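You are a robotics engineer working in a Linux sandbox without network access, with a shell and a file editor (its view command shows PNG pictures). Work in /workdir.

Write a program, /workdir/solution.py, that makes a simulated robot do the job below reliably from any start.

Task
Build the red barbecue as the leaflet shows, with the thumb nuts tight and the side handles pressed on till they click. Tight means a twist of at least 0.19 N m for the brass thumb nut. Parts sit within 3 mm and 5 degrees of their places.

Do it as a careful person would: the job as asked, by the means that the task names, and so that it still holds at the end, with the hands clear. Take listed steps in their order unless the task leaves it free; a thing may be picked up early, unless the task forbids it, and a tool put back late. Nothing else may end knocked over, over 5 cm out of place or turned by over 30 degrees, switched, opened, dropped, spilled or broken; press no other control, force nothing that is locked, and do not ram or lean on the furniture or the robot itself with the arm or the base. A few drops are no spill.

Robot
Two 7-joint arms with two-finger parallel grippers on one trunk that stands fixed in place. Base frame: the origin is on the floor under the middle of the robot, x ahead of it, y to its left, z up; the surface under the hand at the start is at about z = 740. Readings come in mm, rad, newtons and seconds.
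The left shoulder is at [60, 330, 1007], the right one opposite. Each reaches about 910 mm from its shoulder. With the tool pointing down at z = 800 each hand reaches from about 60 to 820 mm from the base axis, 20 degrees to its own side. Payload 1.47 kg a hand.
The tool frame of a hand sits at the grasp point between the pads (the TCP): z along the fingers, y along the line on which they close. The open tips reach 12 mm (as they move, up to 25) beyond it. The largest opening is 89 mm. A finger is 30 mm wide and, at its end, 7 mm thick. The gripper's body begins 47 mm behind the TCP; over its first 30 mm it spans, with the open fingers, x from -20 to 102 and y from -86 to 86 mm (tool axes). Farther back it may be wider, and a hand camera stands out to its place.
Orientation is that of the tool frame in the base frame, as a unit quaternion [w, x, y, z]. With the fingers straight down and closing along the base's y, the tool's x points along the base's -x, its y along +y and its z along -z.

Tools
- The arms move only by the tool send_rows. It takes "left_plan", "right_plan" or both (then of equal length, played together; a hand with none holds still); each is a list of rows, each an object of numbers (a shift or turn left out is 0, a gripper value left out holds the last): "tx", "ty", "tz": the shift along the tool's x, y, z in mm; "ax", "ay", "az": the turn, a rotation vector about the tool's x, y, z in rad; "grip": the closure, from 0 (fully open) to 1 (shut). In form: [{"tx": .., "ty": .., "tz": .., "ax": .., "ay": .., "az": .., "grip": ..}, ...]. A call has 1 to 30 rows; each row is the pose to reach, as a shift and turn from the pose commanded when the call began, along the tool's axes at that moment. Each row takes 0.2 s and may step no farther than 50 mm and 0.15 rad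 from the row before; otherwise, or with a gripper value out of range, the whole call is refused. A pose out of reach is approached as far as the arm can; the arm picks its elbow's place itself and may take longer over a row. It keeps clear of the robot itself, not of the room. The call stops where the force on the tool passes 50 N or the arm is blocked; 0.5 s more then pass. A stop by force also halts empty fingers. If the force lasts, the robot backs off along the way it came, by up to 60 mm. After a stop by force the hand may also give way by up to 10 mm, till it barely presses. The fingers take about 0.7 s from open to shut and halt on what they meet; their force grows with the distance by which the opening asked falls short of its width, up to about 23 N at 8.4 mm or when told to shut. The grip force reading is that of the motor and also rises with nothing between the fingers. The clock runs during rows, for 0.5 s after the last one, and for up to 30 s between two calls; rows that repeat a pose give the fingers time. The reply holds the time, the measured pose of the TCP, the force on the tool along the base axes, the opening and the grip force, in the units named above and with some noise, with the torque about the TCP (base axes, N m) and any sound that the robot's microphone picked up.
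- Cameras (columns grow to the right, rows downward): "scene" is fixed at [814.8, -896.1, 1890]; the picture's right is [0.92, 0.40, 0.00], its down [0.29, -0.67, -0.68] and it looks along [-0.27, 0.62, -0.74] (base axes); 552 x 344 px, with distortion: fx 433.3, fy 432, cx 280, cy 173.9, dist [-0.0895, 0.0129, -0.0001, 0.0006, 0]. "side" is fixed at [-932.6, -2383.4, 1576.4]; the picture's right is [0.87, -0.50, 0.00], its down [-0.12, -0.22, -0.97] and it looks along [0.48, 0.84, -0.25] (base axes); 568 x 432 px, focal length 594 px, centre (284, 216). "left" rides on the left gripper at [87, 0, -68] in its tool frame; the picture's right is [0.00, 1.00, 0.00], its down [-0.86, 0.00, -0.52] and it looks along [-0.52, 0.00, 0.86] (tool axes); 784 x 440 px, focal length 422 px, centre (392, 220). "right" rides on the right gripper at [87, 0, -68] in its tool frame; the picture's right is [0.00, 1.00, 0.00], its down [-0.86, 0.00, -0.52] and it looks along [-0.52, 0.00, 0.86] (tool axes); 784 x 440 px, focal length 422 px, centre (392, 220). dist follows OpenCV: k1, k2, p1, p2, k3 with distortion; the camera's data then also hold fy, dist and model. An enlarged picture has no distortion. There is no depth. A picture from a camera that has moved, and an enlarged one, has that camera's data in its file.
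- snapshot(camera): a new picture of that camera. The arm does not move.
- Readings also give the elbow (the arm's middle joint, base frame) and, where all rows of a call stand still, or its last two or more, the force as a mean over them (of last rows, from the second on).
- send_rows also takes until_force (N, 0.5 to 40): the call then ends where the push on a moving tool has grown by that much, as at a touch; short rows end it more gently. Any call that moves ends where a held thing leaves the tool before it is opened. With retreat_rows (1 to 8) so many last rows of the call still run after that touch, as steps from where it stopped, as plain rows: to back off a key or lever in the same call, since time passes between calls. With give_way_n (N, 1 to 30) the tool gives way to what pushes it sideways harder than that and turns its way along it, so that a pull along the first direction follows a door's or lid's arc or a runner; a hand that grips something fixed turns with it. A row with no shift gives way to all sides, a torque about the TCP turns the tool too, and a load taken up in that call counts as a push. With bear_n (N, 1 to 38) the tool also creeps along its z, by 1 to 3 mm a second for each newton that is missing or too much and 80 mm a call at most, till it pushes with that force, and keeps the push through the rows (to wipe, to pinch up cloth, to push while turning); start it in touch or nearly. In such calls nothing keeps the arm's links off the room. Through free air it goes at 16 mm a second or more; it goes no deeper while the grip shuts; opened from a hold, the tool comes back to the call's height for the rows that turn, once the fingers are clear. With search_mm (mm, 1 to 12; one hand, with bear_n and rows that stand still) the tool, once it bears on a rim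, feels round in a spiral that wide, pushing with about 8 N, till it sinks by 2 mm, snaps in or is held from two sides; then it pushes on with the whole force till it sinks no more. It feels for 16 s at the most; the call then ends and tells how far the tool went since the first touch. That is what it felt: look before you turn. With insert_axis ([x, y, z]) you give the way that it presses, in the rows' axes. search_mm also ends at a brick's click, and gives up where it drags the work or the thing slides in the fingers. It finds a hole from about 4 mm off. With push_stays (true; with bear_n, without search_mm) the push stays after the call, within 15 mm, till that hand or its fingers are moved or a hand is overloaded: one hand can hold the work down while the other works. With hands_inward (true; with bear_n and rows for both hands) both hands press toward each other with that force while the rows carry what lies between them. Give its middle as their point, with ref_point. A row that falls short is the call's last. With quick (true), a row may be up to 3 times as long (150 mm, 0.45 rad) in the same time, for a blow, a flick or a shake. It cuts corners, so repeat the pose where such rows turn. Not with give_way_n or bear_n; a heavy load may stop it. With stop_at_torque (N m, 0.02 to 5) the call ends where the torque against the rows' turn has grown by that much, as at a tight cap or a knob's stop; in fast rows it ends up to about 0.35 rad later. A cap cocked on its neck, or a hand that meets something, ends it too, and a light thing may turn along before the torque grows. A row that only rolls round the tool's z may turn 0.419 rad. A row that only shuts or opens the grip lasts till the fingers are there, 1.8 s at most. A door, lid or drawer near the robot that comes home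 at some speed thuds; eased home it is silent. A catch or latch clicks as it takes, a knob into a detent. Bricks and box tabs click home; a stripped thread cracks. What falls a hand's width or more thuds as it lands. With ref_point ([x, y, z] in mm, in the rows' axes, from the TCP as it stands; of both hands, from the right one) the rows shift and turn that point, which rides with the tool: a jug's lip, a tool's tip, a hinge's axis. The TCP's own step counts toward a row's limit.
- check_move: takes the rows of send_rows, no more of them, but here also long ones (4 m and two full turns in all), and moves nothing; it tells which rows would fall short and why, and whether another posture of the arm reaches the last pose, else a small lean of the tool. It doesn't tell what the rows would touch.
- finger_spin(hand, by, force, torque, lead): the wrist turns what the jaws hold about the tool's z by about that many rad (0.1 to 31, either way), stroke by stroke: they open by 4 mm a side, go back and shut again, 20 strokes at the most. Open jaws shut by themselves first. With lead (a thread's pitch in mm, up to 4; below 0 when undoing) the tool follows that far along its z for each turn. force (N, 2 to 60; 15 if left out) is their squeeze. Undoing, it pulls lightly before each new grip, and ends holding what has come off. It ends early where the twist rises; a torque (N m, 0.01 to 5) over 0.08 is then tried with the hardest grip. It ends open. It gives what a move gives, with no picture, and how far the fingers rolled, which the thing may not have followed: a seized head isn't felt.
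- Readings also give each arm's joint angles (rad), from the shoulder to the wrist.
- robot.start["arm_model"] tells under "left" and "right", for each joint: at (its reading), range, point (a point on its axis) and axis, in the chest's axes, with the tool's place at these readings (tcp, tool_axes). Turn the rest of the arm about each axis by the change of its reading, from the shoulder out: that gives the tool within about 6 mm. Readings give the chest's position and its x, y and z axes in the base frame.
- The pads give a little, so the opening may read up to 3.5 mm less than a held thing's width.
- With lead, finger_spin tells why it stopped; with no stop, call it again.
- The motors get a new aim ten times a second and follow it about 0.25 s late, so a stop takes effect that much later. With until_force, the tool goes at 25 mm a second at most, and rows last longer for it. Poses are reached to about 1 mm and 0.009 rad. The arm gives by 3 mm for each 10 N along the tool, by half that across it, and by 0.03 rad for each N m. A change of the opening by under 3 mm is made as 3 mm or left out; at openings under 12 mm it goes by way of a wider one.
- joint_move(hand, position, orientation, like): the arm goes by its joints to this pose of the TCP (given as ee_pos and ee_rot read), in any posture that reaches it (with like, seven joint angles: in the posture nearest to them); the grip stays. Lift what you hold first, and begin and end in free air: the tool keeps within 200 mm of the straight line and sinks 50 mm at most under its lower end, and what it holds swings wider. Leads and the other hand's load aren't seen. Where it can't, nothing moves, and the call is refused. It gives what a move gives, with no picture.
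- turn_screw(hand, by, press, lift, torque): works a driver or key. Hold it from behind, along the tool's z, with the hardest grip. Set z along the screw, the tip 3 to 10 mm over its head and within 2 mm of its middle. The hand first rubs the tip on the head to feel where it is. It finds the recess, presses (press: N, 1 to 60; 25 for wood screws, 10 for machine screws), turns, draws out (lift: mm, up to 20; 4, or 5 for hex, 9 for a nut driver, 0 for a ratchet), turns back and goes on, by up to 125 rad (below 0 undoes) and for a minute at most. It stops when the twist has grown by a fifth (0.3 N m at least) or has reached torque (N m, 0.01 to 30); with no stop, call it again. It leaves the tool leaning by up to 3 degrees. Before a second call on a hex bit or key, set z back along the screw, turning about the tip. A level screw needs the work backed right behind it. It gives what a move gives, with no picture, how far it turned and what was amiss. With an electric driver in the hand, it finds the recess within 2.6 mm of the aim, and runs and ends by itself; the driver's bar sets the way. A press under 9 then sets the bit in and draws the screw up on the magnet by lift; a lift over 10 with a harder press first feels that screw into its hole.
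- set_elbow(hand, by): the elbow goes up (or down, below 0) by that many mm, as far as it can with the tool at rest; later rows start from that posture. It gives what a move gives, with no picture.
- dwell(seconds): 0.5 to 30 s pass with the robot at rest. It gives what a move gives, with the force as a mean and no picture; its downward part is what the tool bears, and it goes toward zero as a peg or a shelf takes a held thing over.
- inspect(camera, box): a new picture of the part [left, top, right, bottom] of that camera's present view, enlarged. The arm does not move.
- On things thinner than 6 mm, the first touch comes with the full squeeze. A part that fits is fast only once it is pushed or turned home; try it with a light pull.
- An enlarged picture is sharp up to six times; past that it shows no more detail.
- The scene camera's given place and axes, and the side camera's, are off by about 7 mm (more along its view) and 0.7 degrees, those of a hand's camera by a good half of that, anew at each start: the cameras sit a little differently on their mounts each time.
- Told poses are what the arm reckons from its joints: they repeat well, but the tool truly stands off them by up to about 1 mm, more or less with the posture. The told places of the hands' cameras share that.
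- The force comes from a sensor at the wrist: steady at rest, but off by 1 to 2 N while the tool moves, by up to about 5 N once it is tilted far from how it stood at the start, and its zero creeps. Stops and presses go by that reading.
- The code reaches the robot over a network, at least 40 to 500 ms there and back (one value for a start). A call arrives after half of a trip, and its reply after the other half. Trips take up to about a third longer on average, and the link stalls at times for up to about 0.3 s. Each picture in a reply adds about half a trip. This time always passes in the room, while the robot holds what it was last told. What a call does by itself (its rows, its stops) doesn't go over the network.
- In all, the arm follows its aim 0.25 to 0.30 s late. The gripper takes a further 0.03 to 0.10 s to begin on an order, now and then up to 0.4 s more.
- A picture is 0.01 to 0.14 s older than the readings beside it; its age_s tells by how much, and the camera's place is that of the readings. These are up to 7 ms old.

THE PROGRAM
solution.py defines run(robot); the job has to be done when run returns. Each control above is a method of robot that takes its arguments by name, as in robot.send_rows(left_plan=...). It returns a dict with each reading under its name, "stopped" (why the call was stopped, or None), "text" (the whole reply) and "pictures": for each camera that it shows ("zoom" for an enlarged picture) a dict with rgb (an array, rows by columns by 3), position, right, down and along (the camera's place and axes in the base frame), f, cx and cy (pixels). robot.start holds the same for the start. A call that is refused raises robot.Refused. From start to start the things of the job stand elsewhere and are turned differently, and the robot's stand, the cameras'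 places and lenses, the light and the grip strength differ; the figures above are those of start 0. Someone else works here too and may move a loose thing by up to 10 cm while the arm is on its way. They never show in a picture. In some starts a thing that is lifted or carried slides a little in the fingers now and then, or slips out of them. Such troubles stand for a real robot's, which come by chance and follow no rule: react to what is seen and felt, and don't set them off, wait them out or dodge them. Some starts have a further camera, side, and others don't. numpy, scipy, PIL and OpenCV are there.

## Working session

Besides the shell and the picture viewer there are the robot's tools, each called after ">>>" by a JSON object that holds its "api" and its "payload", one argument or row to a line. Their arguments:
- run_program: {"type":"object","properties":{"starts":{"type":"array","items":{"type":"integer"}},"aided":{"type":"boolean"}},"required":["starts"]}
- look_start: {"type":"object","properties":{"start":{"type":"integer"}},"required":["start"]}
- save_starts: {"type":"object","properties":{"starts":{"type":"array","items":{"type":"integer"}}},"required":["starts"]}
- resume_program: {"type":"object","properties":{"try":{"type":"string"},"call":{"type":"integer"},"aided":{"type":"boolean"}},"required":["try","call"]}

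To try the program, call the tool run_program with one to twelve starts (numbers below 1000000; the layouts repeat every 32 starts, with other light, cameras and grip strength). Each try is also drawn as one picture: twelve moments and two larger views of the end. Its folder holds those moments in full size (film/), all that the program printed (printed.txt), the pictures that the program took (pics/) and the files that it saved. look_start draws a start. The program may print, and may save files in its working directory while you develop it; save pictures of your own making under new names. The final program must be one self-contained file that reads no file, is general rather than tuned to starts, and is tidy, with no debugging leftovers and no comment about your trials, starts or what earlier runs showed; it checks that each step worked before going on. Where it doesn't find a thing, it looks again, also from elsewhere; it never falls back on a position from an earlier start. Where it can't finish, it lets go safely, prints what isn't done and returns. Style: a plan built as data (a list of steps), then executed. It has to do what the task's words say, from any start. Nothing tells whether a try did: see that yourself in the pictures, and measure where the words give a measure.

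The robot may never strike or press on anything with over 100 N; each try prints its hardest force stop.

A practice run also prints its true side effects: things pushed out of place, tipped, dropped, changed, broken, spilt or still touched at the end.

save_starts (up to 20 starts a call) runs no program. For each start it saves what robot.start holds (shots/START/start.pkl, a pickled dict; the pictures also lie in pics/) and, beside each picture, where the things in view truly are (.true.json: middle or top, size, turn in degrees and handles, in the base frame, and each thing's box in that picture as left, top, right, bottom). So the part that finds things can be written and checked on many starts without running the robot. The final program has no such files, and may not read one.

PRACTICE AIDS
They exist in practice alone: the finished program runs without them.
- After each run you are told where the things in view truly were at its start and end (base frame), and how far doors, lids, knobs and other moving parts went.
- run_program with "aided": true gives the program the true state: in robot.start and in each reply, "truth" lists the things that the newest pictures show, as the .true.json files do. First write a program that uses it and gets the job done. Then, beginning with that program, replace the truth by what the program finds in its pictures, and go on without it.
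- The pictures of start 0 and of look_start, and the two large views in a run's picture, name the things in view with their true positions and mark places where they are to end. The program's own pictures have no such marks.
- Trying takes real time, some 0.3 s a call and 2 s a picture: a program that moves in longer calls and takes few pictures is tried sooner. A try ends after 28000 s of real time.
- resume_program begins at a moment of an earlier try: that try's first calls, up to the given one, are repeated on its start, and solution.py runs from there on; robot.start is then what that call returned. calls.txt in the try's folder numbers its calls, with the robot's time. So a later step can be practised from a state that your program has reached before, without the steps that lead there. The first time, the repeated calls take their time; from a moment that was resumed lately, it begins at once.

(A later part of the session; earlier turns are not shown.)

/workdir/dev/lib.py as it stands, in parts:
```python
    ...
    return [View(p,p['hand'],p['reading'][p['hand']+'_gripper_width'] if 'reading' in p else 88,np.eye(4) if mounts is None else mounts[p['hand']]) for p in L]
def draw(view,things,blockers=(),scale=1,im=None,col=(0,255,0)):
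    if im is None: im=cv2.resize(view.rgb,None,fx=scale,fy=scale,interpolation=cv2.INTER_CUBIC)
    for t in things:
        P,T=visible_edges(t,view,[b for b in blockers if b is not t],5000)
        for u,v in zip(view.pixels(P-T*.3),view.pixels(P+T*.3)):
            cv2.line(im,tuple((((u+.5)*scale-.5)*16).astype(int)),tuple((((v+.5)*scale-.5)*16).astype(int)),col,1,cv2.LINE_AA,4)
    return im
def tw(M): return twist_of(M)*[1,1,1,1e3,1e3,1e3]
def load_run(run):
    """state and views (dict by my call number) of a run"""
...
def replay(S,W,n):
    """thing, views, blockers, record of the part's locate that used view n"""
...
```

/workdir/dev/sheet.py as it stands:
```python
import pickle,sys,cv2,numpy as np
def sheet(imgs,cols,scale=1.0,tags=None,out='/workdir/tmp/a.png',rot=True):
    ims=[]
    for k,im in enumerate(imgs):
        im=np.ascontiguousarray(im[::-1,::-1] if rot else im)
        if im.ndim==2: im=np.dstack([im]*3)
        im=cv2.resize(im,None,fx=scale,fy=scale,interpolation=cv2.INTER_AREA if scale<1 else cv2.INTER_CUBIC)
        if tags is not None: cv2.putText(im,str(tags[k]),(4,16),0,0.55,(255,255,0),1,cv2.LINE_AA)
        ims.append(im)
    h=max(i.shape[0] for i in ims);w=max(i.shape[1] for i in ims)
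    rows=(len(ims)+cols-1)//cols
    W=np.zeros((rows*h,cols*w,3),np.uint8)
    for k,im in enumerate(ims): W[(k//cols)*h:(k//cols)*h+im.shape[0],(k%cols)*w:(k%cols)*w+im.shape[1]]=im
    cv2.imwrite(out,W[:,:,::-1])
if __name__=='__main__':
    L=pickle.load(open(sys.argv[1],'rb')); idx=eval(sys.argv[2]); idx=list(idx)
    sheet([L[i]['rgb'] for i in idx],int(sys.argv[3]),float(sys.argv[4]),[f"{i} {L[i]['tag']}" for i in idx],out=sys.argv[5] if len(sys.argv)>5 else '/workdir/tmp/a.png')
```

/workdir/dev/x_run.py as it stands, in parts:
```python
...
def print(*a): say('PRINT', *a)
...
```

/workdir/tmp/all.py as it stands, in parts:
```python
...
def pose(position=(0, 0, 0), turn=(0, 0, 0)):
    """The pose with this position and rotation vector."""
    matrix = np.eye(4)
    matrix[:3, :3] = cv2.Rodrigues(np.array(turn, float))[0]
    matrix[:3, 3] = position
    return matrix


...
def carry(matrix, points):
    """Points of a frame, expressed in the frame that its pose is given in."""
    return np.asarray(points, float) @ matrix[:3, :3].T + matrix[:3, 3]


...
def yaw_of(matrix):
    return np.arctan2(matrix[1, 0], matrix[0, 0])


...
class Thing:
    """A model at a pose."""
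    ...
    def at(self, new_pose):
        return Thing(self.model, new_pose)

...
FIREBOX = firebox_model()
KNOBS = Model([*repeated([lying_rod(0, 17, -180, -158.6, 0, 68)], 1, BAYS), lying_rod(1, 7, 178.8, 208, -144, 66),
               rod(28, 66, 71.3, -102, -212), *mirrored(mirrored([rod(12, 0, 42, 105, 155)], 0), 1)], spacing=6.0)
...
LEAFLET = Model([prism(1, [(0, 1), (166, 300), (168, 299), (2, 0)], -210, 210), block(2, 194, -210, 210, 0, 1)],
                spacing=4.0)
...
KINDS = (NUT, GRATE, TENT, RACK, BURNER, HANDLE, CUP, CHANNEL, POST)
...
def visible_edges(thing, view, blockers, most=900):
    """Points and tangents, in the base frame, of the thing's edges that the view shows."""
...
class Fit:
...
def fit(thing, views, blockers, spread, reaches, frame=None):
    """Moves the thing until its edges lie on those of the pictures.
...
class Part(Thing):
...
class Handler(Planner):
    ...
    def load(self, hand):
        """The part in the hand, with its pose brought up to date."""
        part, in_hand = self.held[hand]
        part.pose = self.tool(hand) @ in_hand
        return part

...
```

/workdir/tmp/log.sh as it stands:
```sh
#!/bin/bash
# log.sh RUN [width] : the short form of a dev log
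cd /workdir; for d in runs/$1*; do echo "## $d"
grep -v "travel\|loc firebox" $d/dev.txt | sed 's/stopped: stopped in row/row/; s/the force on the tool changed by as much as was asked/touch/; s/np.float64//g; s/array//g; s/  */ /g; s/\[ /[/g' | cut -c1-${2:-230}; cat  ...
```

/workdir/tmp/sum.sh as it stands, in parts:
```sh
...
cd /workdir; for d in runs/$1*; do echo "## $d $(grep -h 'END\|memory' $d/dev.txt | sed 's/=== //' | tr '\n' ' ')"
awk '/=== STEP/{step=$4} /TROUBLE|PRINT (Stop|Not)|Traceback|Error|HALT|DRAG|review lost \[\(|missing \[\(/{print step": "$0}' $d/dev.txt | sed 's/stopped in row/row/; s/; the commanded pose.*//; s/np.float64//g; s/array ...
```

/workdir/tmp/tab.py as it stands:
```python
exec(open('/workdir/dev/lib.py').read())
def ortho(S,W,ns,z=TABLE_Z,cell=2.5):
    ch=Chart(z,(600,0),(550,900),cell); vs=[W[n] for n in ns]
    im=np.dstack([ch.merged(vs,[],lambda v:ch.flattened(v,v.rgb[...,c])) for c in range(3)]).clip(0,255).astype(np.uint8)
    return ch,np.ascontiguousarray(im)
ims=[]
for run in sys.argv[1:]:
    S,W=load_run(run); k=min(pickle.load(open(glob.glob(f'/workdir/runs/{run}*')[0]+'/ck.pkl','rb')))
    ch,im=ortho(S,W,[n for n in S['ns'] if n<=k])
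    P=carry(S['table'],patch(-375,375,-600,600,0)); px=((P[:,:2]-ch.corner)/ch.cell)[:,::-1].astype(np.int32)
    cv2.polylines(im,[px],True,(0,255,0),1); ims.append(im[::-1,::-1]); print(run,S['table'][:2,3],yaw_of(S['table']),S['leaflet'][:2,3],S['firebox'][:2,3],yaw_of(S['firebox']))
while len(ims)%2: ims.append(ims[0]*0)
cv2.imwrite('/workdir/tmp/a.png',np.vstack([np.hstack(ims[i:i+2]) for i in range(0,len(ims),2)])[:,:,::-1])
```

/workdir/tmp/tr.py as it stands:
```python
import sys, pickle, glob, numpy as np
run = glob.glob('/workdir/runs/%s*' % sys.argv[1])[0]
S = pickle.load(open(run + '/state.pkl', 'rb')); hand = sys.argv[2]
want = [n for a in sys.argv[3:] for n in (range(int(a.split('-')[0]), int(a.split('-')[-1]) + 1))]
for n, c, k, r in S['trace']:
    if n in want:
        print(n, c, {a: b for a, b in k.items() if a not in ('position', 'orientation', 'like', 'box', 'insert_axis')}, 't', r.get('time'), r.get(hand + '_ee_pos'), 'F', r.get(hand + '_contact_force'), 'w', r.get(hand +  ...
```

View /workdir/tmp/a.png

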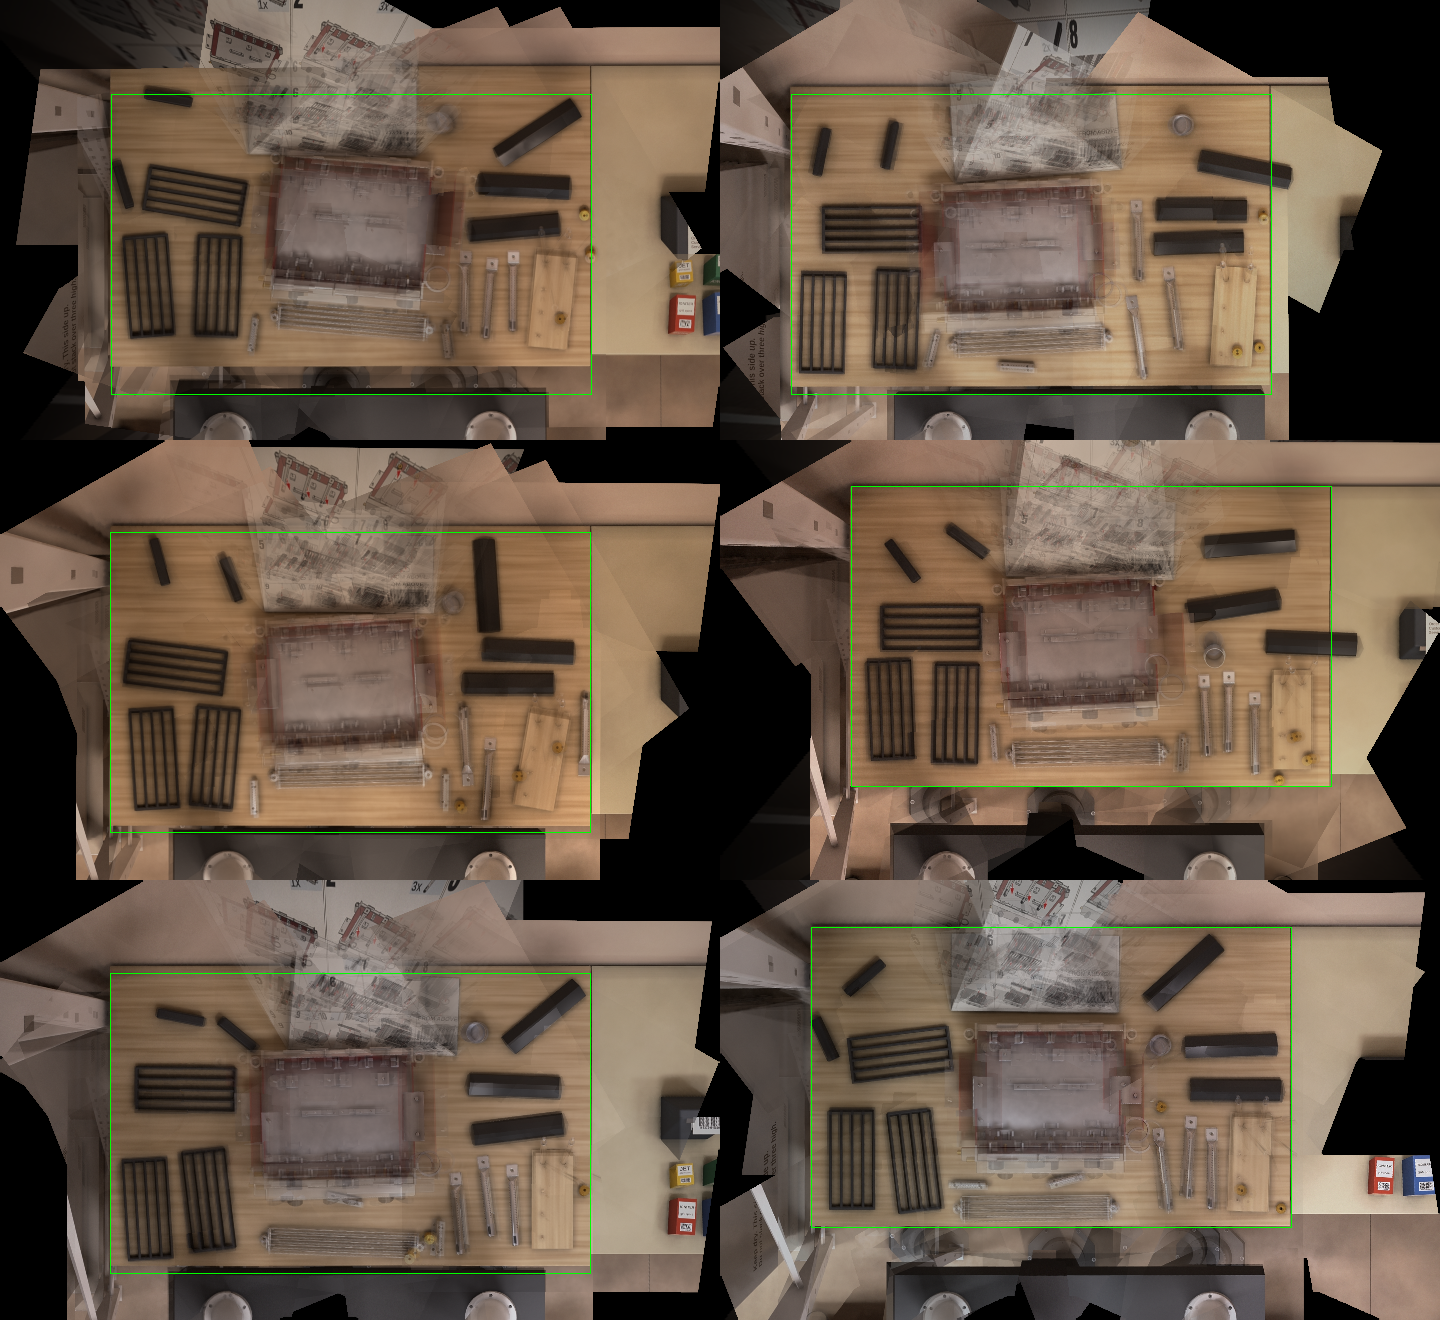

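```bash
cd /workdir && sed -n '/STEP 4/,$p' runs/035_start215/dev.txt | sed 's/stopped: stopped in row/row/; s/np.float64//g; s/array//g; s/  */ /g' | cut -c1-200 | grep -v travel | head -52; python3 tmp/tr.py 035_start215 right 322-337 | cut -c1-170
```

```text
[188] === STEP 4 middle thumb nut t 535 cpu 43 real 636
[188] WAY right cost 0.56 lean 0.00 from [ 371. -560. 737.] to [638. 52. 799.] direct
[192] fit_nut 0.79/0.77 [ 369.5 -560. 740.7] tilt 0.00
[192] WAY right cost 0.56 lean -0.00 from [ 370. -560. 741.] to [638. 52. 799.] direct
[198] loc thumb nut [198] 0.79/0.76 moved [ 0.2 0.1 -0.7 0.1 0.1 1.4]
[202] took F [ 0.5 0.2 -1.2] w 24.4
[206] loc firebox [205, 206] 0.41/0.40 moved [-1.7 0.2 -0. -0. 0. 0.2]
[206] loc thumb nut [205, 206] 0.75/0.75 moved [-0.9 0.1 0.3 0.9 7.1 -0.4]
[211] loc firebox [210, 211] 0.47/0.43 moved [-0.3 2.3 -0. -0. 0. -1.5]
[211] loc thumb nut [210, 211] 0.73/0.62 moved [-0.3 -0.3 -0.2 0.2 3.7 0. ]
[211] misfit 1.7 [-0.2 -1.7 5.5 -0.9 -6.7 -0. ]
[213] thread None F [ 0.7 0. -1. ] w 24.9 835.2
[240] send_rows row 8 (right hand): the torque grew by the amount asked | ('T', [-0.11, 0.17, 0.01], ([1.3, 0.9, 0.4]), 29.7)
[243] send_rows row 4 (right hand): the torque grew by the amount asked | ('T', [-0.06, 0.16, -0.13], ([ 0.7, 1.7, -0.5]), 24.0)
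[247] screwed F [ 1.1 0.4 -0.4] w 28.8 t 796.8
[250] loc firebox [249, 250] 0.44/0.42 moved [ 0.6 -0.8 -0. -0. 0. -3.4]
[250] loc thumb nut [249, 250] 0.82/0.80 moved [-0.6 -0.1 -0.7 0. 0.2 -0.1]
[250] misfit 0.9 [-0.6 -0.1 -0.7 0. 0.2 -0. ]
[250] === STEP 5 right thumb nut t 799 cpu 50 real 967
[250] WAY right cost 2.49 lean 0.30 from [ 258. -172. 741.] to [639. -64. 799.] direct
[256] fit_nut 0.66/0.64 [ 258.3 -171.4 740.9] tilt 0.00
[256] WAY right cost 2.43 lean 0.30 from [ 258. -171. 741.] to [639. -64. 799.] direct
[262] loc thumb nut [262] 0.83/0.82 moved [ 0.3 -1.2 -0.2 0.2 -0.1 1.9]
[266] took F [ 0.9 0.8 -1.1] w 24.4
[271] loc firebox [270, 271] 0.42/0.38 moved [ 0.5 1.4 -0. 0. -0. -6.2]
[271] loc thumb nut [270, 271] 0.65/0.62 moved [-0.6 -0.6 0.9 0.4 15.1 0.7]
[276] loc firebox [275, 276] 0.46/0.43 moved [ 0.4 0.3 -0. 0. -0. -1. ]
[276] loc thumb nut [275, 276] 0.69/0.64 moved [ -0.3 -1. 0. 0.2 -18.4 0.1]
[276] misfit 1.0 [-0.8 0.6 8.2 -1.9 18.5 0. ]
[278] thread None F [ 2.5 -1.9 1. ] w 24.0 841.8
[305] send_rows row 20 (right hand): the torque grew by the amount asked | ('T', [-0.06, 0.19, -0.06], ([ 0.9, -0.5, -0.2]), 24.4)
[308] send_rows row 3 (right hand): the torque grew by the amount asked | ('T', [0.03, 0.16, -0.05], ([ 1.2, 0.8, -0.2]), 24.9)
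[312] screwed F [ 1.2 0.4 -0.2] w 28.8 t 1075.2
[315] loc firebox [314, 315] 0.40/0.41 moved [ 0.1 0. -0. 0. 0. -0.9]
[315] loc thumb nut [314, 315] 0.56/0.53 moved [-0.2 -3. -1.6 7.4 0.1 0. ]
[315] misfit 3.4 [-0.2 -3. -1.6 7.4 0.2 -0. ]
[315] === STEP 5 right thumb nut t 1077 cpu 63 real 1260
[315] WAY right cost 1.97 lean 0.30 from [638. -66. 797.] to [639. -63. 799.] direct
[320] fit_nut 0.80/0.81 [638.6 -66.8 799.2] tilt 0.00
[320] WAY right cost 0.57 lean -0.00 from [639. -67. 799.] to [639. -63. 799.] direct
[327] loc thumb nut [327] 0.86/0.85 moved [ 0.1 0. -0.6 0.1 -0.3 -0.8]
[331] took F [ -0.4 2.3 -11.7] w 24.9
[335] loc firebox [334, 335] 0.16/0.15 moved [ 0.6 -0.4 -0. -0. 0. 2.5]
[335] === TROUBLE the firebox isn't where it was t 1112 cpu 67 real 1289
[335] PRINT Trying again, because the firebox isn't where it was.
[336] send_rows row 4 (right hand): the held thing left the tool | 
[350] review lost [('thumb nut', ([323., -50., 748.]))]
[350] missing [('thumb nut', 1)]
[372] review lost []
[372] missing [('thumb nut', 1)]
[394] review lost []
[394] missing [('thumb nut', 1)]
322 joint_move {'hand': 'left'} t 1096.3 [329.6, -380.2, 1079.7] F [1.1, 0.3, 0.0] w 28.8 g 0.0  
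323 inspect {'camera': 'left'} t None None F None w None g None  
324 send_rows {} t 1098.0 [329.6, -380.2, 1079.7] F [1.1, 0.3, 0.0] w 33.7 g 0.0  
325 joint_move {'hand': 'right'} t 1100.8 [638.4, -66.4, 899.5] F [1.1, 0.0, 0.1] w 33.7 g 0.1  
326 send_rows {} t 1102.2 [638.9, -66.8, 869.9] F [0.8, 0.2, -0.1] w 33.7 g 0.1  
327 snapshot {'camera': 'right'} t None None F None w None g None  
328 send_rows {} t 1103.9 [638.4, -67.0, 849.2] F [1.1, 0.3, -0.4] w 33.7 g 0.1  
329 send_rows {'until_force': 6} t 1106.2 [638.5, -66.8, 829.6] F [1.0, 0.3, 0.1] w 33.7 g 0.0  
330 send_rows {} t 1107.4 [638.5, -66.5, 829.6] F [1.8, 1.0, 0.1] w 24.9 g 27.6  
331 send_rows {'until_force': 18} t 1109.3 [635.1, -66.3, 839.2] F [-0.4, 2.3, -11.7] w 24.9 g 27.3  
332 send_rows {} t 1110.5 [632.1, -62.1, 867.8] F [-4.6, 6.8, -13.1] w 24.9 g 27.8  
333 joint_move {'hand': 'right'} t 1111.8 [629.4, -57.6, 889.3] F [-8.3, 6.3, -16.5] w 24.9 g 27.7  
334 snapshot {'camera': 'right'} t None None F None w None g None  
335 inspect {'camera': 'left'} t None None F None w None g None  
336 send_rows {'until_force': 18} t 1114.8 [639.3, -63.2, 916.2] F [1.3, 0.4, -0.1] w 0.0 g 22.6 stopped in row 4 (right hand): the held thing left the tool; the comma 
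337 joint_move {'hand': 'left'} t 1118.6 [639.1, -63.1, 916.3] F [1.2, 0.3, 0.1] w 0.0 g 22.5  
```

```bash
cd /workdir && tmp/log.sh 035_start212 170 | sed -n '/STEP 7/,$p' | grep -v "review lost \[\]\|PRINT Try" | head -120
```

```text
[366] === STEP 7 right flame channel t 1043 cpu 66 real 1133
[366] WAY right cost 2.39 lean 1.00 from [324. 201. 740.] to [319. -39. 740.] DRAG
[368] REFUSED joint_move was refused: it found no way there; nothing moved
[372] loc flame channel [372] 0.86/0.81 moved [0. -1.4 -0.7 0.2 -0.2 -4.6]
[377] === STEP 7 right flame channel t 1089 cpu 80 real 1175
[377] WAY left cost 0.47 lean -0.00 from [319. -40. 739.] to [531. 165. 799.] direct
[384] loc flame channel [384] 0.88/0.77 moved [0. 2. 0.7 1.2 0.5 -15.2]
[388] took F [0.8 0. -0.5] w 12.8
[390] joint_move stopped: stopped (left hand): the held thing left the tool | heard: thud / stopped (left hand): the held thing left the tool; the commanded pose is now t
[390] === TROUBLE the left arm was stopped on its way: stopped (left hand): the held thing left the tool; the commanded pose is now the measured one t 1114 cpu 81 real 11
[398] missing []
[398] === STEP 7 right flame channel t 1126 cpu 82 real 1202
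[398] WAY left cost 0.97 lean -0.30 from [341. -30. 740.] to [531. 165. 799.] direct
[406] loc flame channel [406] 0.85/0.73 moved [-0.6 0.4 0. -0.1 0.1 -0.6]
[410] took F [0.6 0.5 -0.8] w 12.8
[416] loc flame channel [414, 416] 0.84/0.83 moved [-1.5 0.6 1.3 0.2 -22.5 7. ]
[421] loc flame channel [420, 421] 0.84/0.84 moved [0.3 0.3 0.1 0. -0. 0.7]
[421] misfit 9.4 [-0.1 0.7 9. 3.9 8.9 -3.1]
[426] send_rows row 2 (left hand): it sank and bears again, or is held from two sides | the left tool went since the first touch: [-0.7, 3.2, -10.6] ('left', ([0.5, 0.6, 
[428] loc flame channel [427, 428] 0.84/0.83 moved [-0.1 0.2 -0.3 -0. 1.3 0.2]
[428] misfit 3.7 [-3. -0.6 -1.4 -0.9 19. 4.7]
[433] send_rows row 2 (left hand): it sank and bears again, or is held from two sides | the left tool went since the first touch: [-1.5, 3.1, -10.7] ('left', ([0.5, 0.7, 
[435] loc flame channel [434, 435] 0.85/0.85 moved [0. -0.2 -0.1 0. -13. 0.2]
[435] misfit 3.9 [-3.1 0.4 -1.4 -2.9 22. 0.5]
[440] send_rows row 2 (left hand): it sank and bears again, or is held from two sides | the left tool went since the first touch: [-0.4, 3.3, -10.5] ('left', ([0.4, 0.8, 
[442] loc flame channel [441, 442] 0.83/0.82 moved [0.1 -0. 0.1 0. -10.7 0.2]
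[442] misfit 4.3 [-3.4 0.6 -1.5 -2.1 22.7 -4. ]
[443] === TROUBLE the flame channel doesn't go into its seat t 1197 cpu 86 real 1272
[463] missing []
[463] === STEP 7 right flame channel t 1234 cpu 87 real 1306
[463] WAY left cost 1.12 lean -0.40 from [328. 3. 740.] to [530. 165. 799.] direct
[470] loc flame channel [470] 0.83/0.73 moved [-0.9 -0.6 0.2 0.5 0.1 3.5]
[474] took F [0.7 0.6 -0.5] w 13.2
[480] loc flame channel [478, 480] 0.76/0.74 moved [0.2 -0.9 -0.7 -3.4 7.5 1.6]
[485] loc flame channel [484, 485] 0.73/0.71 moved [-0.3 0.4 -0.1 0.9 -8.2 1.4]
[485] misfit 0.9 [-0.4 -0.8 0.1 -4.2 3.7 1.2]
[489] loc flame channel [488, 489] 0.64/0.61 moved [-0.6 -0.4 0.1 0.4 0.1 1.8]
[489] misfit 0.7 [-0.6 -0.4 0.1 0.4 0.1 1.8]
[489] === STEP 8 left heat tent t 1273 cpu 91 real 1339
[489] WAY left cost 0.57 lean 0.10 from [508. -213. 740.] to [518. 342. 821.] direct
[496] loc heat tent [496] 0.74/0.72 moved [1.4 -0.6 1.9 -1.2 0.2 -0.2]
[500] took F [0.9 0.1 -1.4] w 54.0
[505] loc heat tent [503, 505] 0.77/0.75 moved [-0.3 0.6 2. 4.6 47.7 -0.8]
[510] loc heat tent [509, 510] 0.80/0.66 moved [0.2 0.7 -0.6 -1.9 -1.4 2.3]
[510] misfit 1.3 [0.9 -0.7 0.4 0.6 1.8 -0.7]
[514] loc heat tent [513, 514] 0.77/0.68 moved [0.6 -0.6 0.2 1. 0.3 -1.2]
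[514] misfit 1.0 [0.6 -0.6 0.2 1. 0.3 -1.2]
[514] === STEP 9 middle heat tent t 1314 cpu 93 real 1377
[514] WAY right cost 0.80 lean 0.20 from [782. -223. 740.] to [518. 224. 821.] direct
[519] loc heat tent [519] 0.93/0.92 moved [-0.9 0.4 0.5 0.8 -0.2 -2.2]
[523] took F [-0.3 0.2 -1.2] w 54.0
[528] loc heat tent [527, 528] 0.80/0.80 moved [1.8 -1.1 0. -5.5 -3.2 -2.7]
[533] loc heat tent [532, 533] 0.64/0.40 moved [-0.1 0.2 0.7 -0.1 -3.4 3. ]
[533] misfit 0.9 [0.6 -0.1 -0.3 -3.3 0.5 -3.9]
[537] loc heat tent [536, 537] 0.66/0.43 moved [1.8 -1.6 -1.8 -10.9 1.7 -5. ]
[537] misfit 3.5 [1.8 -1.7 -1.8 -10.9 1.7 -5. ]
[537] === STEP 9 middle heat tent t 1347 cpu 97 real 1413
[537] WAY left cost 0.03 lean -0.00 from [522. 224. 819.] to [520. 226. 821.] direct
[542] loc heat tent [542] 0.70/0.68 moved [-3.6 0.2 0.6 1.7 1.6 3.4]
[546] took F [0.8 0.5 -1.6] w 54.0
[547] send_rows row 3 (left hand): the held thing left the tool | 
[547] === TROUBLE the left arm was stopped on its way: stopped in row 3 (left hand): the held thing left the tool; the commanded pose is now the measured one t 1363 cpu 9
[559] missing [('heat tent', 1)]
[581] missing [('heat tent', 1)]
[601] missing [('heat tent', 1)]
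[601] === STEP 9 middle heat tent t 1459 cpu 108 real 1513
[601] WAY right cost 0.88 lean 0.30 from [608. -246. 740.] to [520. 226. 821.] direct
[606] loc heat tent [606] 0.84/0.84 moved [-0.1 0. 1.5 -0.3 0.4 3.1]
[610] took F [-0.3 -0.3 -1.7] w 54.0
[615] loc heat tent [614, 615] 0.79/0.66 moved [1.7 -0.3 2.2 -10.8 3.5 0.2]
[620] loc heat tent [619, 620] 0.69/0.60 moved [0.2 -1.3 -0.5 0.8 -0.1 -0. ]
[620] misfit 10.9 [0.8 1.1 10.8 -5.8 -0.3 -0.7]
[625] send_rows stopped: None | the right tool went since the first touch: [0.9, 2.0, -0.4] ('right', ([-3.2, -3.4, 7.8]), (858.3))
[627] loc heat tent [626, 627] 0.68/0.59 moved [0.1 0.2 -1.1 -5.2 1.7 6.8]
[627] misfit 12.8 [1.4 1.9 10.7 -10.1 -8.4 27.4]
[632] send_rows stopped: None | the right tool went since the first touch: [0.2, 0.9, 0.4] ('right', ([-2.6, -1.9, 7.3]), (858.3))
[634] loc heat tent [633, 634] 0.71/0.58 moved [0.4 -0.3 -0.6 -8.1 9.4 1.1]
[634] misfit 13.8 [-0.3 1.9 11.4 0.7 -7.8 38.6]
[639] send_rows stopped: None | the right tool went since the first touch: [-1.5, 0.1, -0.6] ('right', ([0.8, -2.7, 6.8]), (857.0))
[641] loc heat tent [640, 641] 0.74/0.61 moved [0.3 0.1 -0.6 -6.4 -2.2 -1.4]
[641] misfit 11.3 [-0.8 0.8 10.8 -7.6 0.3 22.1]
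[642] === TROUBLE the heat tent doesn't go into its seat t 1563 cpu 112 real 1672
[658] missing [('heat tent', 1)]
[676] missing [('heat tent', 1)]
[704] missing [('heat tent', 1)]
[704] === STEP 9 middle heat tent t 1660 cpu 124 real 1785
[704] WAY left cost 0.23 lean 0.00 from [229. -90. 740.] to [520. 226. 821.] direct
[710] loc heat tent [710] 0.76/0.75 moved [-1.2 0.4 0.2 2.1 1.3 -2.5]
[714] took F [0.9 0.4 -1.8] w 54.0
[720] loc heat tent [718, 720] 0.79/0.78 moved [-0. 0.2 -0.4 2.1 4.4 5.9]
[725] loc heat tent [724, 725] 0.82/0.81 moved [-0.6 0.7 -0.4 -0.3 -0.4 -0.4]
[725] misfit 11.2 [1. -0.6 10.9 -2.4 -2. 0.6]
[730] send_rows stopped: None | the left tool went since the first touch: [2.0, 1.7, 0.0] ('left', ([-0.9, -1.2, 6.4]), (853.7))
[732] loc heat tent [731, 732] 0.80/0.75 moved [0.1 -0.1 0.1 0.3 -3. -1.9]
[732] misfit 11.7 [2.9 1.5 10.8 -6.1 -3. 4.5]
[737] send_rows stopped: None | the left tool went since the first touch: [-2.6, -1.8, 0.9] ('left', ([2.3, -0.4, 7.4]), (854.2))
[739] loc heat tent [738, 739] 0.79/0.78 moved [-0. -0.1 -0.3 1.2 -17.8 -5.1]
[739] misfit 13.2 [-2.2 -0.5 11.6 1.4 -3.3 -40.6]
[744] send_rows stopped: None | the left tool went since the first touch: [2.5, 2.0, -0.1] ('left', ([-0.6, -2.7, 5.8]), (852.9))
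[746] loc heat tent [745, 746] 0.79/0.77 moved [0.3 0.3 -0.7 -2.2 5.1 4.6]
[746] misfit 11.2 [0.3 1.4 11. -11.1 -0.3 5. ]
[747] === TROUBLE the heat tent doesn't go into its seat t 1767 cpu 127 real 1930
[766] missing [('heat tent', 1)]
[792] missing [('heat tent', 1)]
[816] missing [('heat tent', 1)]
[816] === STEP 9 middle heat tent t 1880 cpu 140 real 2036
[816] WAY left cost 0.44 lean 0.00 from [228. -91. 740.] to [519. 223. 821.] direct
[823] loc heat tent [823] 0.75/0.74 moved [-2.5 -0.6 0.4 1.5 1.4 0.9]
[827] took F [1. 0.3 -1.7] w 54.0
[828] send_rows row 5 (left hand): the held thing left the tool | 
[828] === TROUBLE the left arm was stopped on its way: stopped in row 5 (left hand): the held thing left the tool; the commanded pose is now the measured one t 1904 cpu 1
[836] missing [('heat tent', 1)]
[862] missing [('heat tent', 1)]
[886] missing [('heat tent', 1)]
[886] === STEP 9 middle heat tent t 1995 cpu 156 real 2162
[886] WAY left cost 0.44 lean 0.00 from [227. -92. 740.] to [519. 223. 821.] direct
[892] loc heat tent [892] 0.78/0.78 moved [-1.3 -0.5 0.3 1.8 1.3 -0.3]
[896] took F [0.8 0.4 -1.5] w 54.0
[902] loc heat tent [900, 902] 0.78/0.76 moved [-0.3 0.4 0.2 -3.3 -1.1 -2.1]
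[907] loc heat tent [906, 907] 0.75/0.75 moved [0.1 0.1 0.2 -0.9 1.4 2.4]
```

```bash
cd /workdir
cat tmp/tru.py; python3 - <<'E'
import pickle
S=pickle.load(open('/workdir/runs/035_start215/state.pkl','rb'))
for n,c,k,r in S['trace']:
    if n in (314,): print(r.keys()); print(r['truth'][:2] if isinstance(r['truth'],list) else r['truth'])
E
```

```text
import sys; sys.path.insert(0,'/workdir/dev')
from lib import *
# tru.py RUN [kind] : my fits against the truth (firebox frame errors)
S,W=load_run(sys.argv[1]); K={k.name:k for k in KINDS}; TR={n:r for n,c,k,r in S['trace']}
fb=None
for f in S['fits']:
    if not f['kind']: fb=f['pose']; continue
    k=K[f['kind'][0]]
    if len(sys.argv)>2 and sys.argv[2] not in k.name: continue
    n=f['ns'][-1]; T=[t for m in f['ns'] for t in TR[m].get('truth',[]) if k.name.split()[-1] in t['name'] and ('post' in t['name'])==(k is POST)]
    if not T: print(n,k.name,'no truth'); continue
    mid=Thing(k.model,f['pose']).middle(); t=min(T,key=lambda t:np.linalg.norm(mid-t['centre']))
    print(n,k.name,'est-true',(mid-t['centre']).round(1),'prior-true',(Thing(k.model,f['start']).middle()-t['centre']).round(1),'tilt %.1f'%np.degrees(tilt_of(f['pose'])),t['tilt'],t['centre'],t['foot_top_z'])
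dict_keys(['stopped', 'text', 'taken', 'truth'])
[{'name': 'red firebox', 'centre': [539.0, 42.0, 796.0], 'size': [462.0, 290.0, 111.0], 'yaw': -89.0, 'tilt': 0, 'foot_top_z': [740.0, 851.0]}, {'name': 'short burner tube', 'centre': [549.0, 169.0, 804.0], 'size': [28.0, 202.0, 19.0], 'yaw': -89.0, 'tilt': 0, 'foot_top_z': [795.0, 814.0]}]
```

```bash
cd /workdir && cat > tmp/fbt.py <<'E'
exec(open('/workdir/dev/lib.py').read())
for run in sys.argv[1:]:
    S,W=load_run(run); TR={n:r for n,c,k,r in S['trace']}; out=[]
    for f in S['fits']:
        if f['kind']: continue
        T=[t for m in f['ns'] for t in TR[m].get('truth',[]) if 'firebox' in t['name']]
        if not T: continue
        c=carry(f['pose'],(-15,-8.5,0))[:2]-T[0]['centre'][:2]; out.append('%d:(%.0f,%.0f,%.1f)'%(f['ns'][0],*c,np.degrees(yaw_of(f['pose']))-90-T[0]['yaw']))
    print(run,' '.join(out[::1 if len(sys.argv)<4 else 3]).replace('-0,','0,'))
E
python3 tmp/fbt.py 035_start215 035_start212 | cut -c1-900; for s in 170 204 209 211 212 213 214 215 216 217; do echo $s $(grep "loc firebox" runs/035_start$s/dev.txt | awk '{print $6}' | cut -d/ -f1 | head -62 | sed 's/0\.//' | tr '\n' ' '); done
```

```text
035_start215 63:(1,0,0.4) 69:(1,0,0.5) 73:(1,0,0.4) 86:(0,-1,0.4) 91:(0,-1,0.3) 95:(0,-1,0.3) 109:(-1,-1,0.4) 114:(-1,-1,0.3) 118:(-1,-1,0.4) 139:(1,-1,0.4) 145:(2,-1,0.4) 187:(2,-1,0.4) 205:(0,-1,0.5) 210:(-1,1,0.4) 249:(0,1,0.2) 270:(0,3,-0.2) 275:(1,3,-0.2) 314:(1,3,-0.3) 334:(10,-1,-3.2)
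035_start212 58:(0,0,0.1) 64:(-1,0,-0.1) 68:(-1,0,-0.1) 85:(-1,0,-0.1) 91:(0,0,-0.1) 97:(0,0,-0.1) 101:(0,0,-0.1) 115:(0,0,0.1) 120:(1,2,-0.0) 126:(1,2,-0.1) 130:(0,0,-0.1) 151:(-1,1,-0.1) 157:(-1,0,-0.4) 195:(-1,0,-0.3) 237:(0,1,-0.2) 243:(0,0,-0.2) 281:(0,0,-0.2) 299:(0,1,-0.2) 304:(0,1,-0.0) 342:(1,1,-0.1) 356:(0,1,-0.2) 361:(0,0,-0.3) 365:(0,0,-0.2) 414:(0,1,-0.1) 420:(-1,0,-0.1) 427:(-1,0,-0.1) 434:(-1,0,-0.1) 441:(-1,0,-0.1) 478:(-1,0,0.0) 484:(-1,0,0.0) 488:(-1,0,-0.0) 503:(-1,0,-0.2) 509:(-1,0,-0.3) 513:(-1,0,-0.2) 527:(1,2,-0.1) 532:(1,2,-0.1) 536:(1,2,-0.1) 614:(1,2,-0.1) 619:(1,2,-0.1) 626:(1,2,-0.1) 633:(1,2,-0.1) 640:(1,2,-0.1) 718:(0,0,-0.1) 724:(-1,0,-0.1) 731:(0,0,-0.1) 738:(0,0,-0.1) 745:(0,0,-0.1) 900:(0,1,-0.0) 906:(0,0,-0.1) 913:(0,0,-0.1) 920:(0,0,-0.1) 927:(0,0,-0.1) 1015:(0,0,-0.1) 1021:(-1,0,-0.1) 1028:(-1,0,-0.1) 1035:(-1,0,-0.1) 1042:(-1,0,-0.1) 1126:(-1,0,-0.2)
170 60 54 60 60 57 61 58 59 64 62 62 63 59 54 53 59 61 65 62 43 49 40 43 51 41 57 56 57 60 59 60 64 59 61 59 65 61 59 55 53 61 62 60 67 66 67 60 57 58 55 46 48 62 60 70 60 59 60 59 60 51 53
204 64 65 65 45 46 42 44 49 50 43 60 64 63 50 48 48
209 53 57 58 55 45 46 48 43 54 50 41 44 44 54 55 52 50 51 50 49 52 47 41 50 45 46 57 55 54 58 55 52 55 54 53 53 51 47 49 51 46 51 48 50 56 56 55 53 56 57 52 49 51 59 63 62 49 53 55 56 51 50
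211 54 52 51 58 56 56 56 61 56 56 57 63 60 46 43 50 48 50 48 59 60 59 56 54 53 54 52 56 60 60 60 63 55 58 60 59 56 66 63 65 65 67 70 65 61 68 55 58 50 55 58 55 64 60 67 61 56 64 62 63 63
212 48 59 54 49 52 57 47 49 44 50 49 52 55 48 52 58 54 50 51 50 54 59 54 51 56 57 57 56 45 50 48 60 64 60 47 48 47 41 47 47 47 47 53 59 59 59 59 54 61 60 61 59 51 60 60 59 58 50 61 61 62 60
213 55 47 58 43 47 44
214 52 60 60 54 40 42 40 42 49 45
215 65 67 67 51 54 46 51 45 48 58 63 54 41 47 44 42 46 40 16
216 42 47 46 44 50 46 46 52 51 50 46 47 55 47 45 53 47 45 60 49 52 48 50 60 62 61 63 49 48 48 50 61 53 49 52 51 52 50 51 52 56 56 53 54 52 51 51 54 55 54 moved 49 42 48 50 56 50 45 47 56 54 54
217 59 61 63 62 65 62 64 66 61 60 65 63 54 59 58 64 67 65 63 66 64 61 62 58 59 59 62 60 64 59 67 70 66 47 51 55 62 61 63 61 65 66 57 62 62 56 55 55 63 65 63 63 64 67 55 58 62 61 61 59
```

```bash
cd /workdir && cat > tmp/show2.py <<'E'
exec(open('/workdir/dev/lib.py').read())
# show2.py RUN:n ... : views with the last part fit that used them and the firebox of that fit
K={k.name:k for k in KINDS}; ims=[]; R={}
for a in sys.argv[1:]:
    run,n=a.split(':'); plain=n.endswith('p'); n=int(n.rstrip('p'))
    if run not in R: R[run]=load_run(run)
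    S,W=R[run]; v=W[n]; im=v.rgb.copy()
    if not plain:
        t,views,bl,f=replay(S,W,n); t=t.at(f['pose']); fb=[b for b in bl if b.model is FIREBOX]
        im=draw(v,fb,bl+[t],im=im,col=(0,160,255)); im=draw(v,[t],bl,im=im)
    im=cv2.resize(im,(784,440)); cv2.putText(im,str(n),(5,20),0,.7,(255,255,0),2); ims.append(im)
while len(ims)%2: ims.append(ims[0]*0)
cv2.imwrite('/workdir/tmp/a.png',np.vstack([np.hstack(ims[i:i+2]) for i in range(0,len(ims),2)])[:,:,::-1])
E
python3 tmp/show2.py 035_start215:314 035_start215:315 035_start212:536 035_start212:537 035_start212:420 035_start212:421
```

```text
(no output)
```

View /workdir/tmp/a.png

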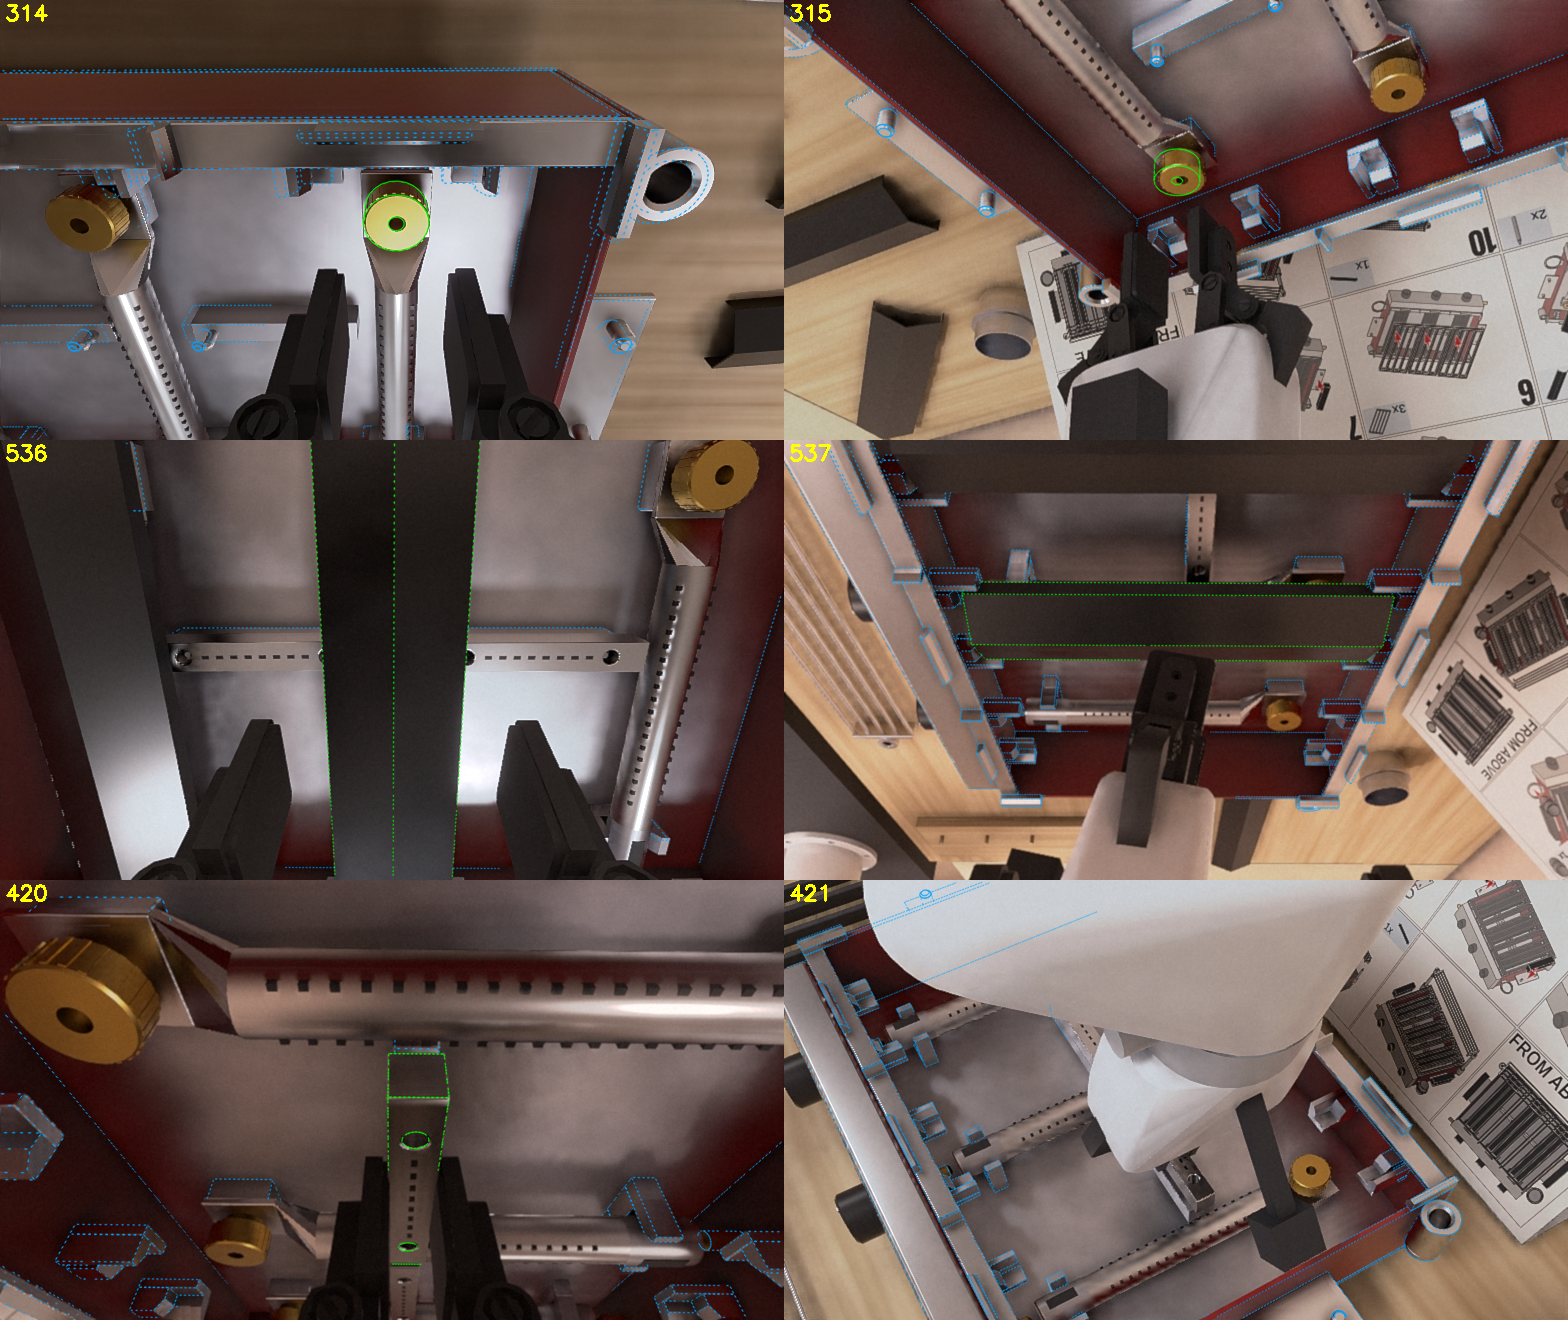

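```bash
cd /workdir && cat > tmp/reg.py <<'E'
exec(open('/workdir/dev/lib.py').read())
K={k.name:k for k in KINDS}
for run in sys.argv[1:]:
    S,W=load_run(run); F0=S['fits'][[bool(f['kind']) for f in S['fits']].index(False)]['start']; TR={n:r for n,c,k,r in S['trace']}
    print(run,{h:tw(m).round(1) for h,m in S['mounts'].items()})
    for f in [f for f in S['fits'] if not f['kind']][:45:2]:
        bl=[Part(K[n].model,T,K[n]) for n,T in f['blockers'] if n!='firebox']+[Thing(LEAFLET,S['leaflet']),Thing(KNOBS,F0)]
        line=''
        for n,c in zip(f['ns'],f['cams']):
            v=W[n]; v.camera=c; fb=Thing(FIREBOX,F0); t0=time.time()
            frame=pose(carry(F0,(0,0,80)))
            fits=[fit(fb.at(pose((dx,dy,0))@F0),[v],bl,(1,1,0.5,0.001,0.001,0.002),(1.5,0.8,0.4),frame) for dx in (-2.5,0,2.5) for dy in (-2.5,0,2.5)]
            b=max(fits,key=Fit.merit); near=fits[4]
            line+=' | %d %s n=%d near %.2f %s best %.2f %s'%(n,v.hand[0],len(visible_edges(fb,v,bl)[0]),near.match,(near.pose-F0)[:3,3].round(1),b.match,(b.pose-F0)[:3,3].round(1) if b.match>near.match+.02 else '=')
        print(line.replace('  ',' ').replace('[ ','['))
E
(python3 tmp/reg.py 035_start215 > /tmp/r1.txt &  python3 tmp/reg.py 035_start212 > /tmp/r2.txt; wait); cat /tmp/r1.txt /tmp/r2.txt
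```

```text
035_start215 {'left': array([ 1.7, -1. , -0.4,  2.7, -1.8,  0.6]), 'right': array([-0.9,  1.2, -0.1,  4.9, -2.2,  0.2])}
 | 63 l n=923 near 0.65 [0.7 -0.2 -0.4] best 0.65 = | 65 r n=787 near 0.71 [1.1 -0.5 0.2] best 0.71 =
 | 73 l n=686 near 0.66 [0.6 -0.2 -0.4] best 0.67 = | 74 r n=792 near 0.72 [0.9 -0.5 0.1] best 0.72 =
 | 91 r n=803 near 0.71 [-0. -1.4 -0. ] best 0.71 = | 92 l n=862 near 0.61 [-0.1 1.3 -0.6] best 0.62 =
 | 109 r n=903 near 0.70 [-0.4 -1.5 -0.3] best 0.70 = | 110 l n=793 near 0.64 [-0.4 1.5 -0.7] best 0.64 =
 | 118 r n=663 near 0.75 [-0.5 -1.6 -0.3] best 0.75 = | 119 l n=816 near 0.62 [-0.4 1.6 -0.8] best 0.62 =
 | 145 l n=456 near 0.62 [0.9 -0.2 -0.5] best 0.62 = | 146 r n=675 near 0.76 [2.1 -1.6 -0.2] best 0.77 =
 | 205 r n=772 near 0.63 [0.6 -1.7 -0.3] best 0.65 = | 206 l n=978 near 0.67 [-1.  1. -0.1] best 0.67 =
 | 249 r n=801 near 0.59 [1.2 -2.3 -0.3] best 0.63 [1.1 -2.6 -0.4] | 250 l n=876 near 0.66 [-0.6 0.1 -0.1] best 0.67 =
 | 275 r n=562 near 0.78 [0.9 -2.5 -0.6] best 0.78 = | 276 l n=750 near 0.68 [-0.7 0.8 -1.2] best 0.68 =
 | 334 r n=986 near 0.11 [0.4 -0.6 -0. ] best 0.15 [2.9 -2.3 0.1] | 335 l n=791 near 0.20 [0.2 -0.8 0.5] best 0.22 =
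035_start212 {'left': array([-4.3, -2.1, -4.2, -1.9, -7. , -0.6]), 'right': array([-0.1,  1. ,  0.4, -0.2, -3.4, -0.7])}
 | 58 l n=872 near 0.62 [0.7 -0.4 -0.5] best 0.62 = | 60 r n=792 near 0.67 [-0.7 -0.8 0.3] best 0.68 =
 | 68 l n=689 near 0.64 [0.5 -0.6 -0.3] best 0.64 = | 69 r n=794 near 0.69 [-0.9 -0.8 0.3] best 0.70 =
 | 91 l n=878 near 0.63 [0.7 -0.8 -0.2] best 0.63 = | 92 r n=831 near 0.67 [-0.6 -0.7 0.5] best 0.69 =
 | 101 l n=1032 near 0.57 [0.8 -0.5 -0.3] best 0.57 = | 102 r n=1028 near 0.67 [-0.7 -0.7 0.5] best 0.68 =
 | 120 r n=520 near 0.69 [-0. -0.8 0.1] best 0.69 = | 121 l n=1017 near 0.61 [0.8 0.8 -0.5] best 0.62 =
 | 130 r n=726 near 0.66 [0.2 -1.  0. ] best 0.67 = | 131 l n=796 near 0.63 [0.8 0.8 -0.5] best 0.63 =
 | 157 l n=518 near 0.60 [0.5 -1. -0.2] best 0.62 [0.3 -1. -0.2] | 158 r n=798 near 0.74 [-0.9 -1. -0.4] best 0.75 =
 | 237 l n=789 near 0.49 [1. -0.7 -0.1] best 0.50 = | 239 r n=1010 near 0.68 [-0.6 -0.1 0. ] best 0.69 =
 | 281 l n=813 near 0.56 [1.1 -0.7 -0.2] best 0.56 = | 282 r n=910 near 0.69 [-0.2 -0.6 0. ] best 0.69 =
 | 304 r n=457 near 0.72 [0.2 -0.2 -0.1] best 0.72 = | 305 l n=695 near 0.64 [0.9 1.1 -0.8] best 0.65 =
 | 356 l n=737 near 0.64 [0.2 0.4 -0.2] best 0.64 = | 357 r n=864 near 0.65 [-0.3 -1. -0.1] best 0.66 =
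 | 365 l n=680 near 0.67 [0.8 -0.2 -0.2] best 0.67 = | 366 r n=970 near 0.65 [-0.3 -1.1 -0. ] best 0.67 =
 | 420 l n=361 near 0.62 [-0.1 -1.  0.1] best 0.62 = | 421 r n=778 near 0.61 [-1.2 -0.8 0.3] best 0.62 =
 | 434 l n=523 near 0.62 [-0. -0.8 0.1] best 0.61 = | 435 r n=801 near 0.62 [-1.1 -0.7 0.2] best 0.62 =
 | 478 l n=737 near 0.59 [0.7 0.2 -0.4] best 0.60 = | 480 r n=795 near 0.67 [-1.3 -0.5 -0.2] best 0.68 =
 | 488 l n=720 near 0.62 [1.  0.3 -0.5] best 0.62 = | 489 r n=914 near 0.68 [-1.1 -0.6 -0.2] best 0.69 =
 | 509 l n=383 near 0.70 [0.5 -0.8 -0.2] best 0.71 = | 510 r n=545 near 0.68 [-1. -0.8 0.2] best 0.69 =
 | 527 r n=114 near 0.71 [-0.1 -0.7 0.3] best 0.81 [-0.4 -0.9 0.2] | 528 l n=566 near 0.56 [1.2 0.6 -0.8] best 0.57 =
 | 536 r n=117 near 0.77 [-0.1 -0.9 -0.4] best 0.78 = | 537 l n=703 near 0.59 [1.3 0.6 -0.8] best 0.59 =
 | 619 r n=117 near 0.81 [-0. -0.7 -0.1] best 0.82 = | 620 l n=678 near 0.59 [1.2 0.8 -0.8] best 0.59 =
 | 633 r n=115 near 0.79 [0.1 -0.7 -0.1] best 0.80 = | 634 l n=671 near 0.57 [1.1 0.8 -0.7] best 0.58 =
 | 718 l n=207 near 0.61 [0.8 -0.4 -0.1] best 0.62 = | 720 r n=554 near 0.60 [-0.2 -1.2 0.4] best 0.62 =
 | 731 l n=156 near 0.47 [0.9 -0.5 -0.3] best 0.53 [0.5 -0.6 -0.3] | 732 r n=681 near 0.66 [-0.5 -1.2 0.2] best 0.66 =
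```

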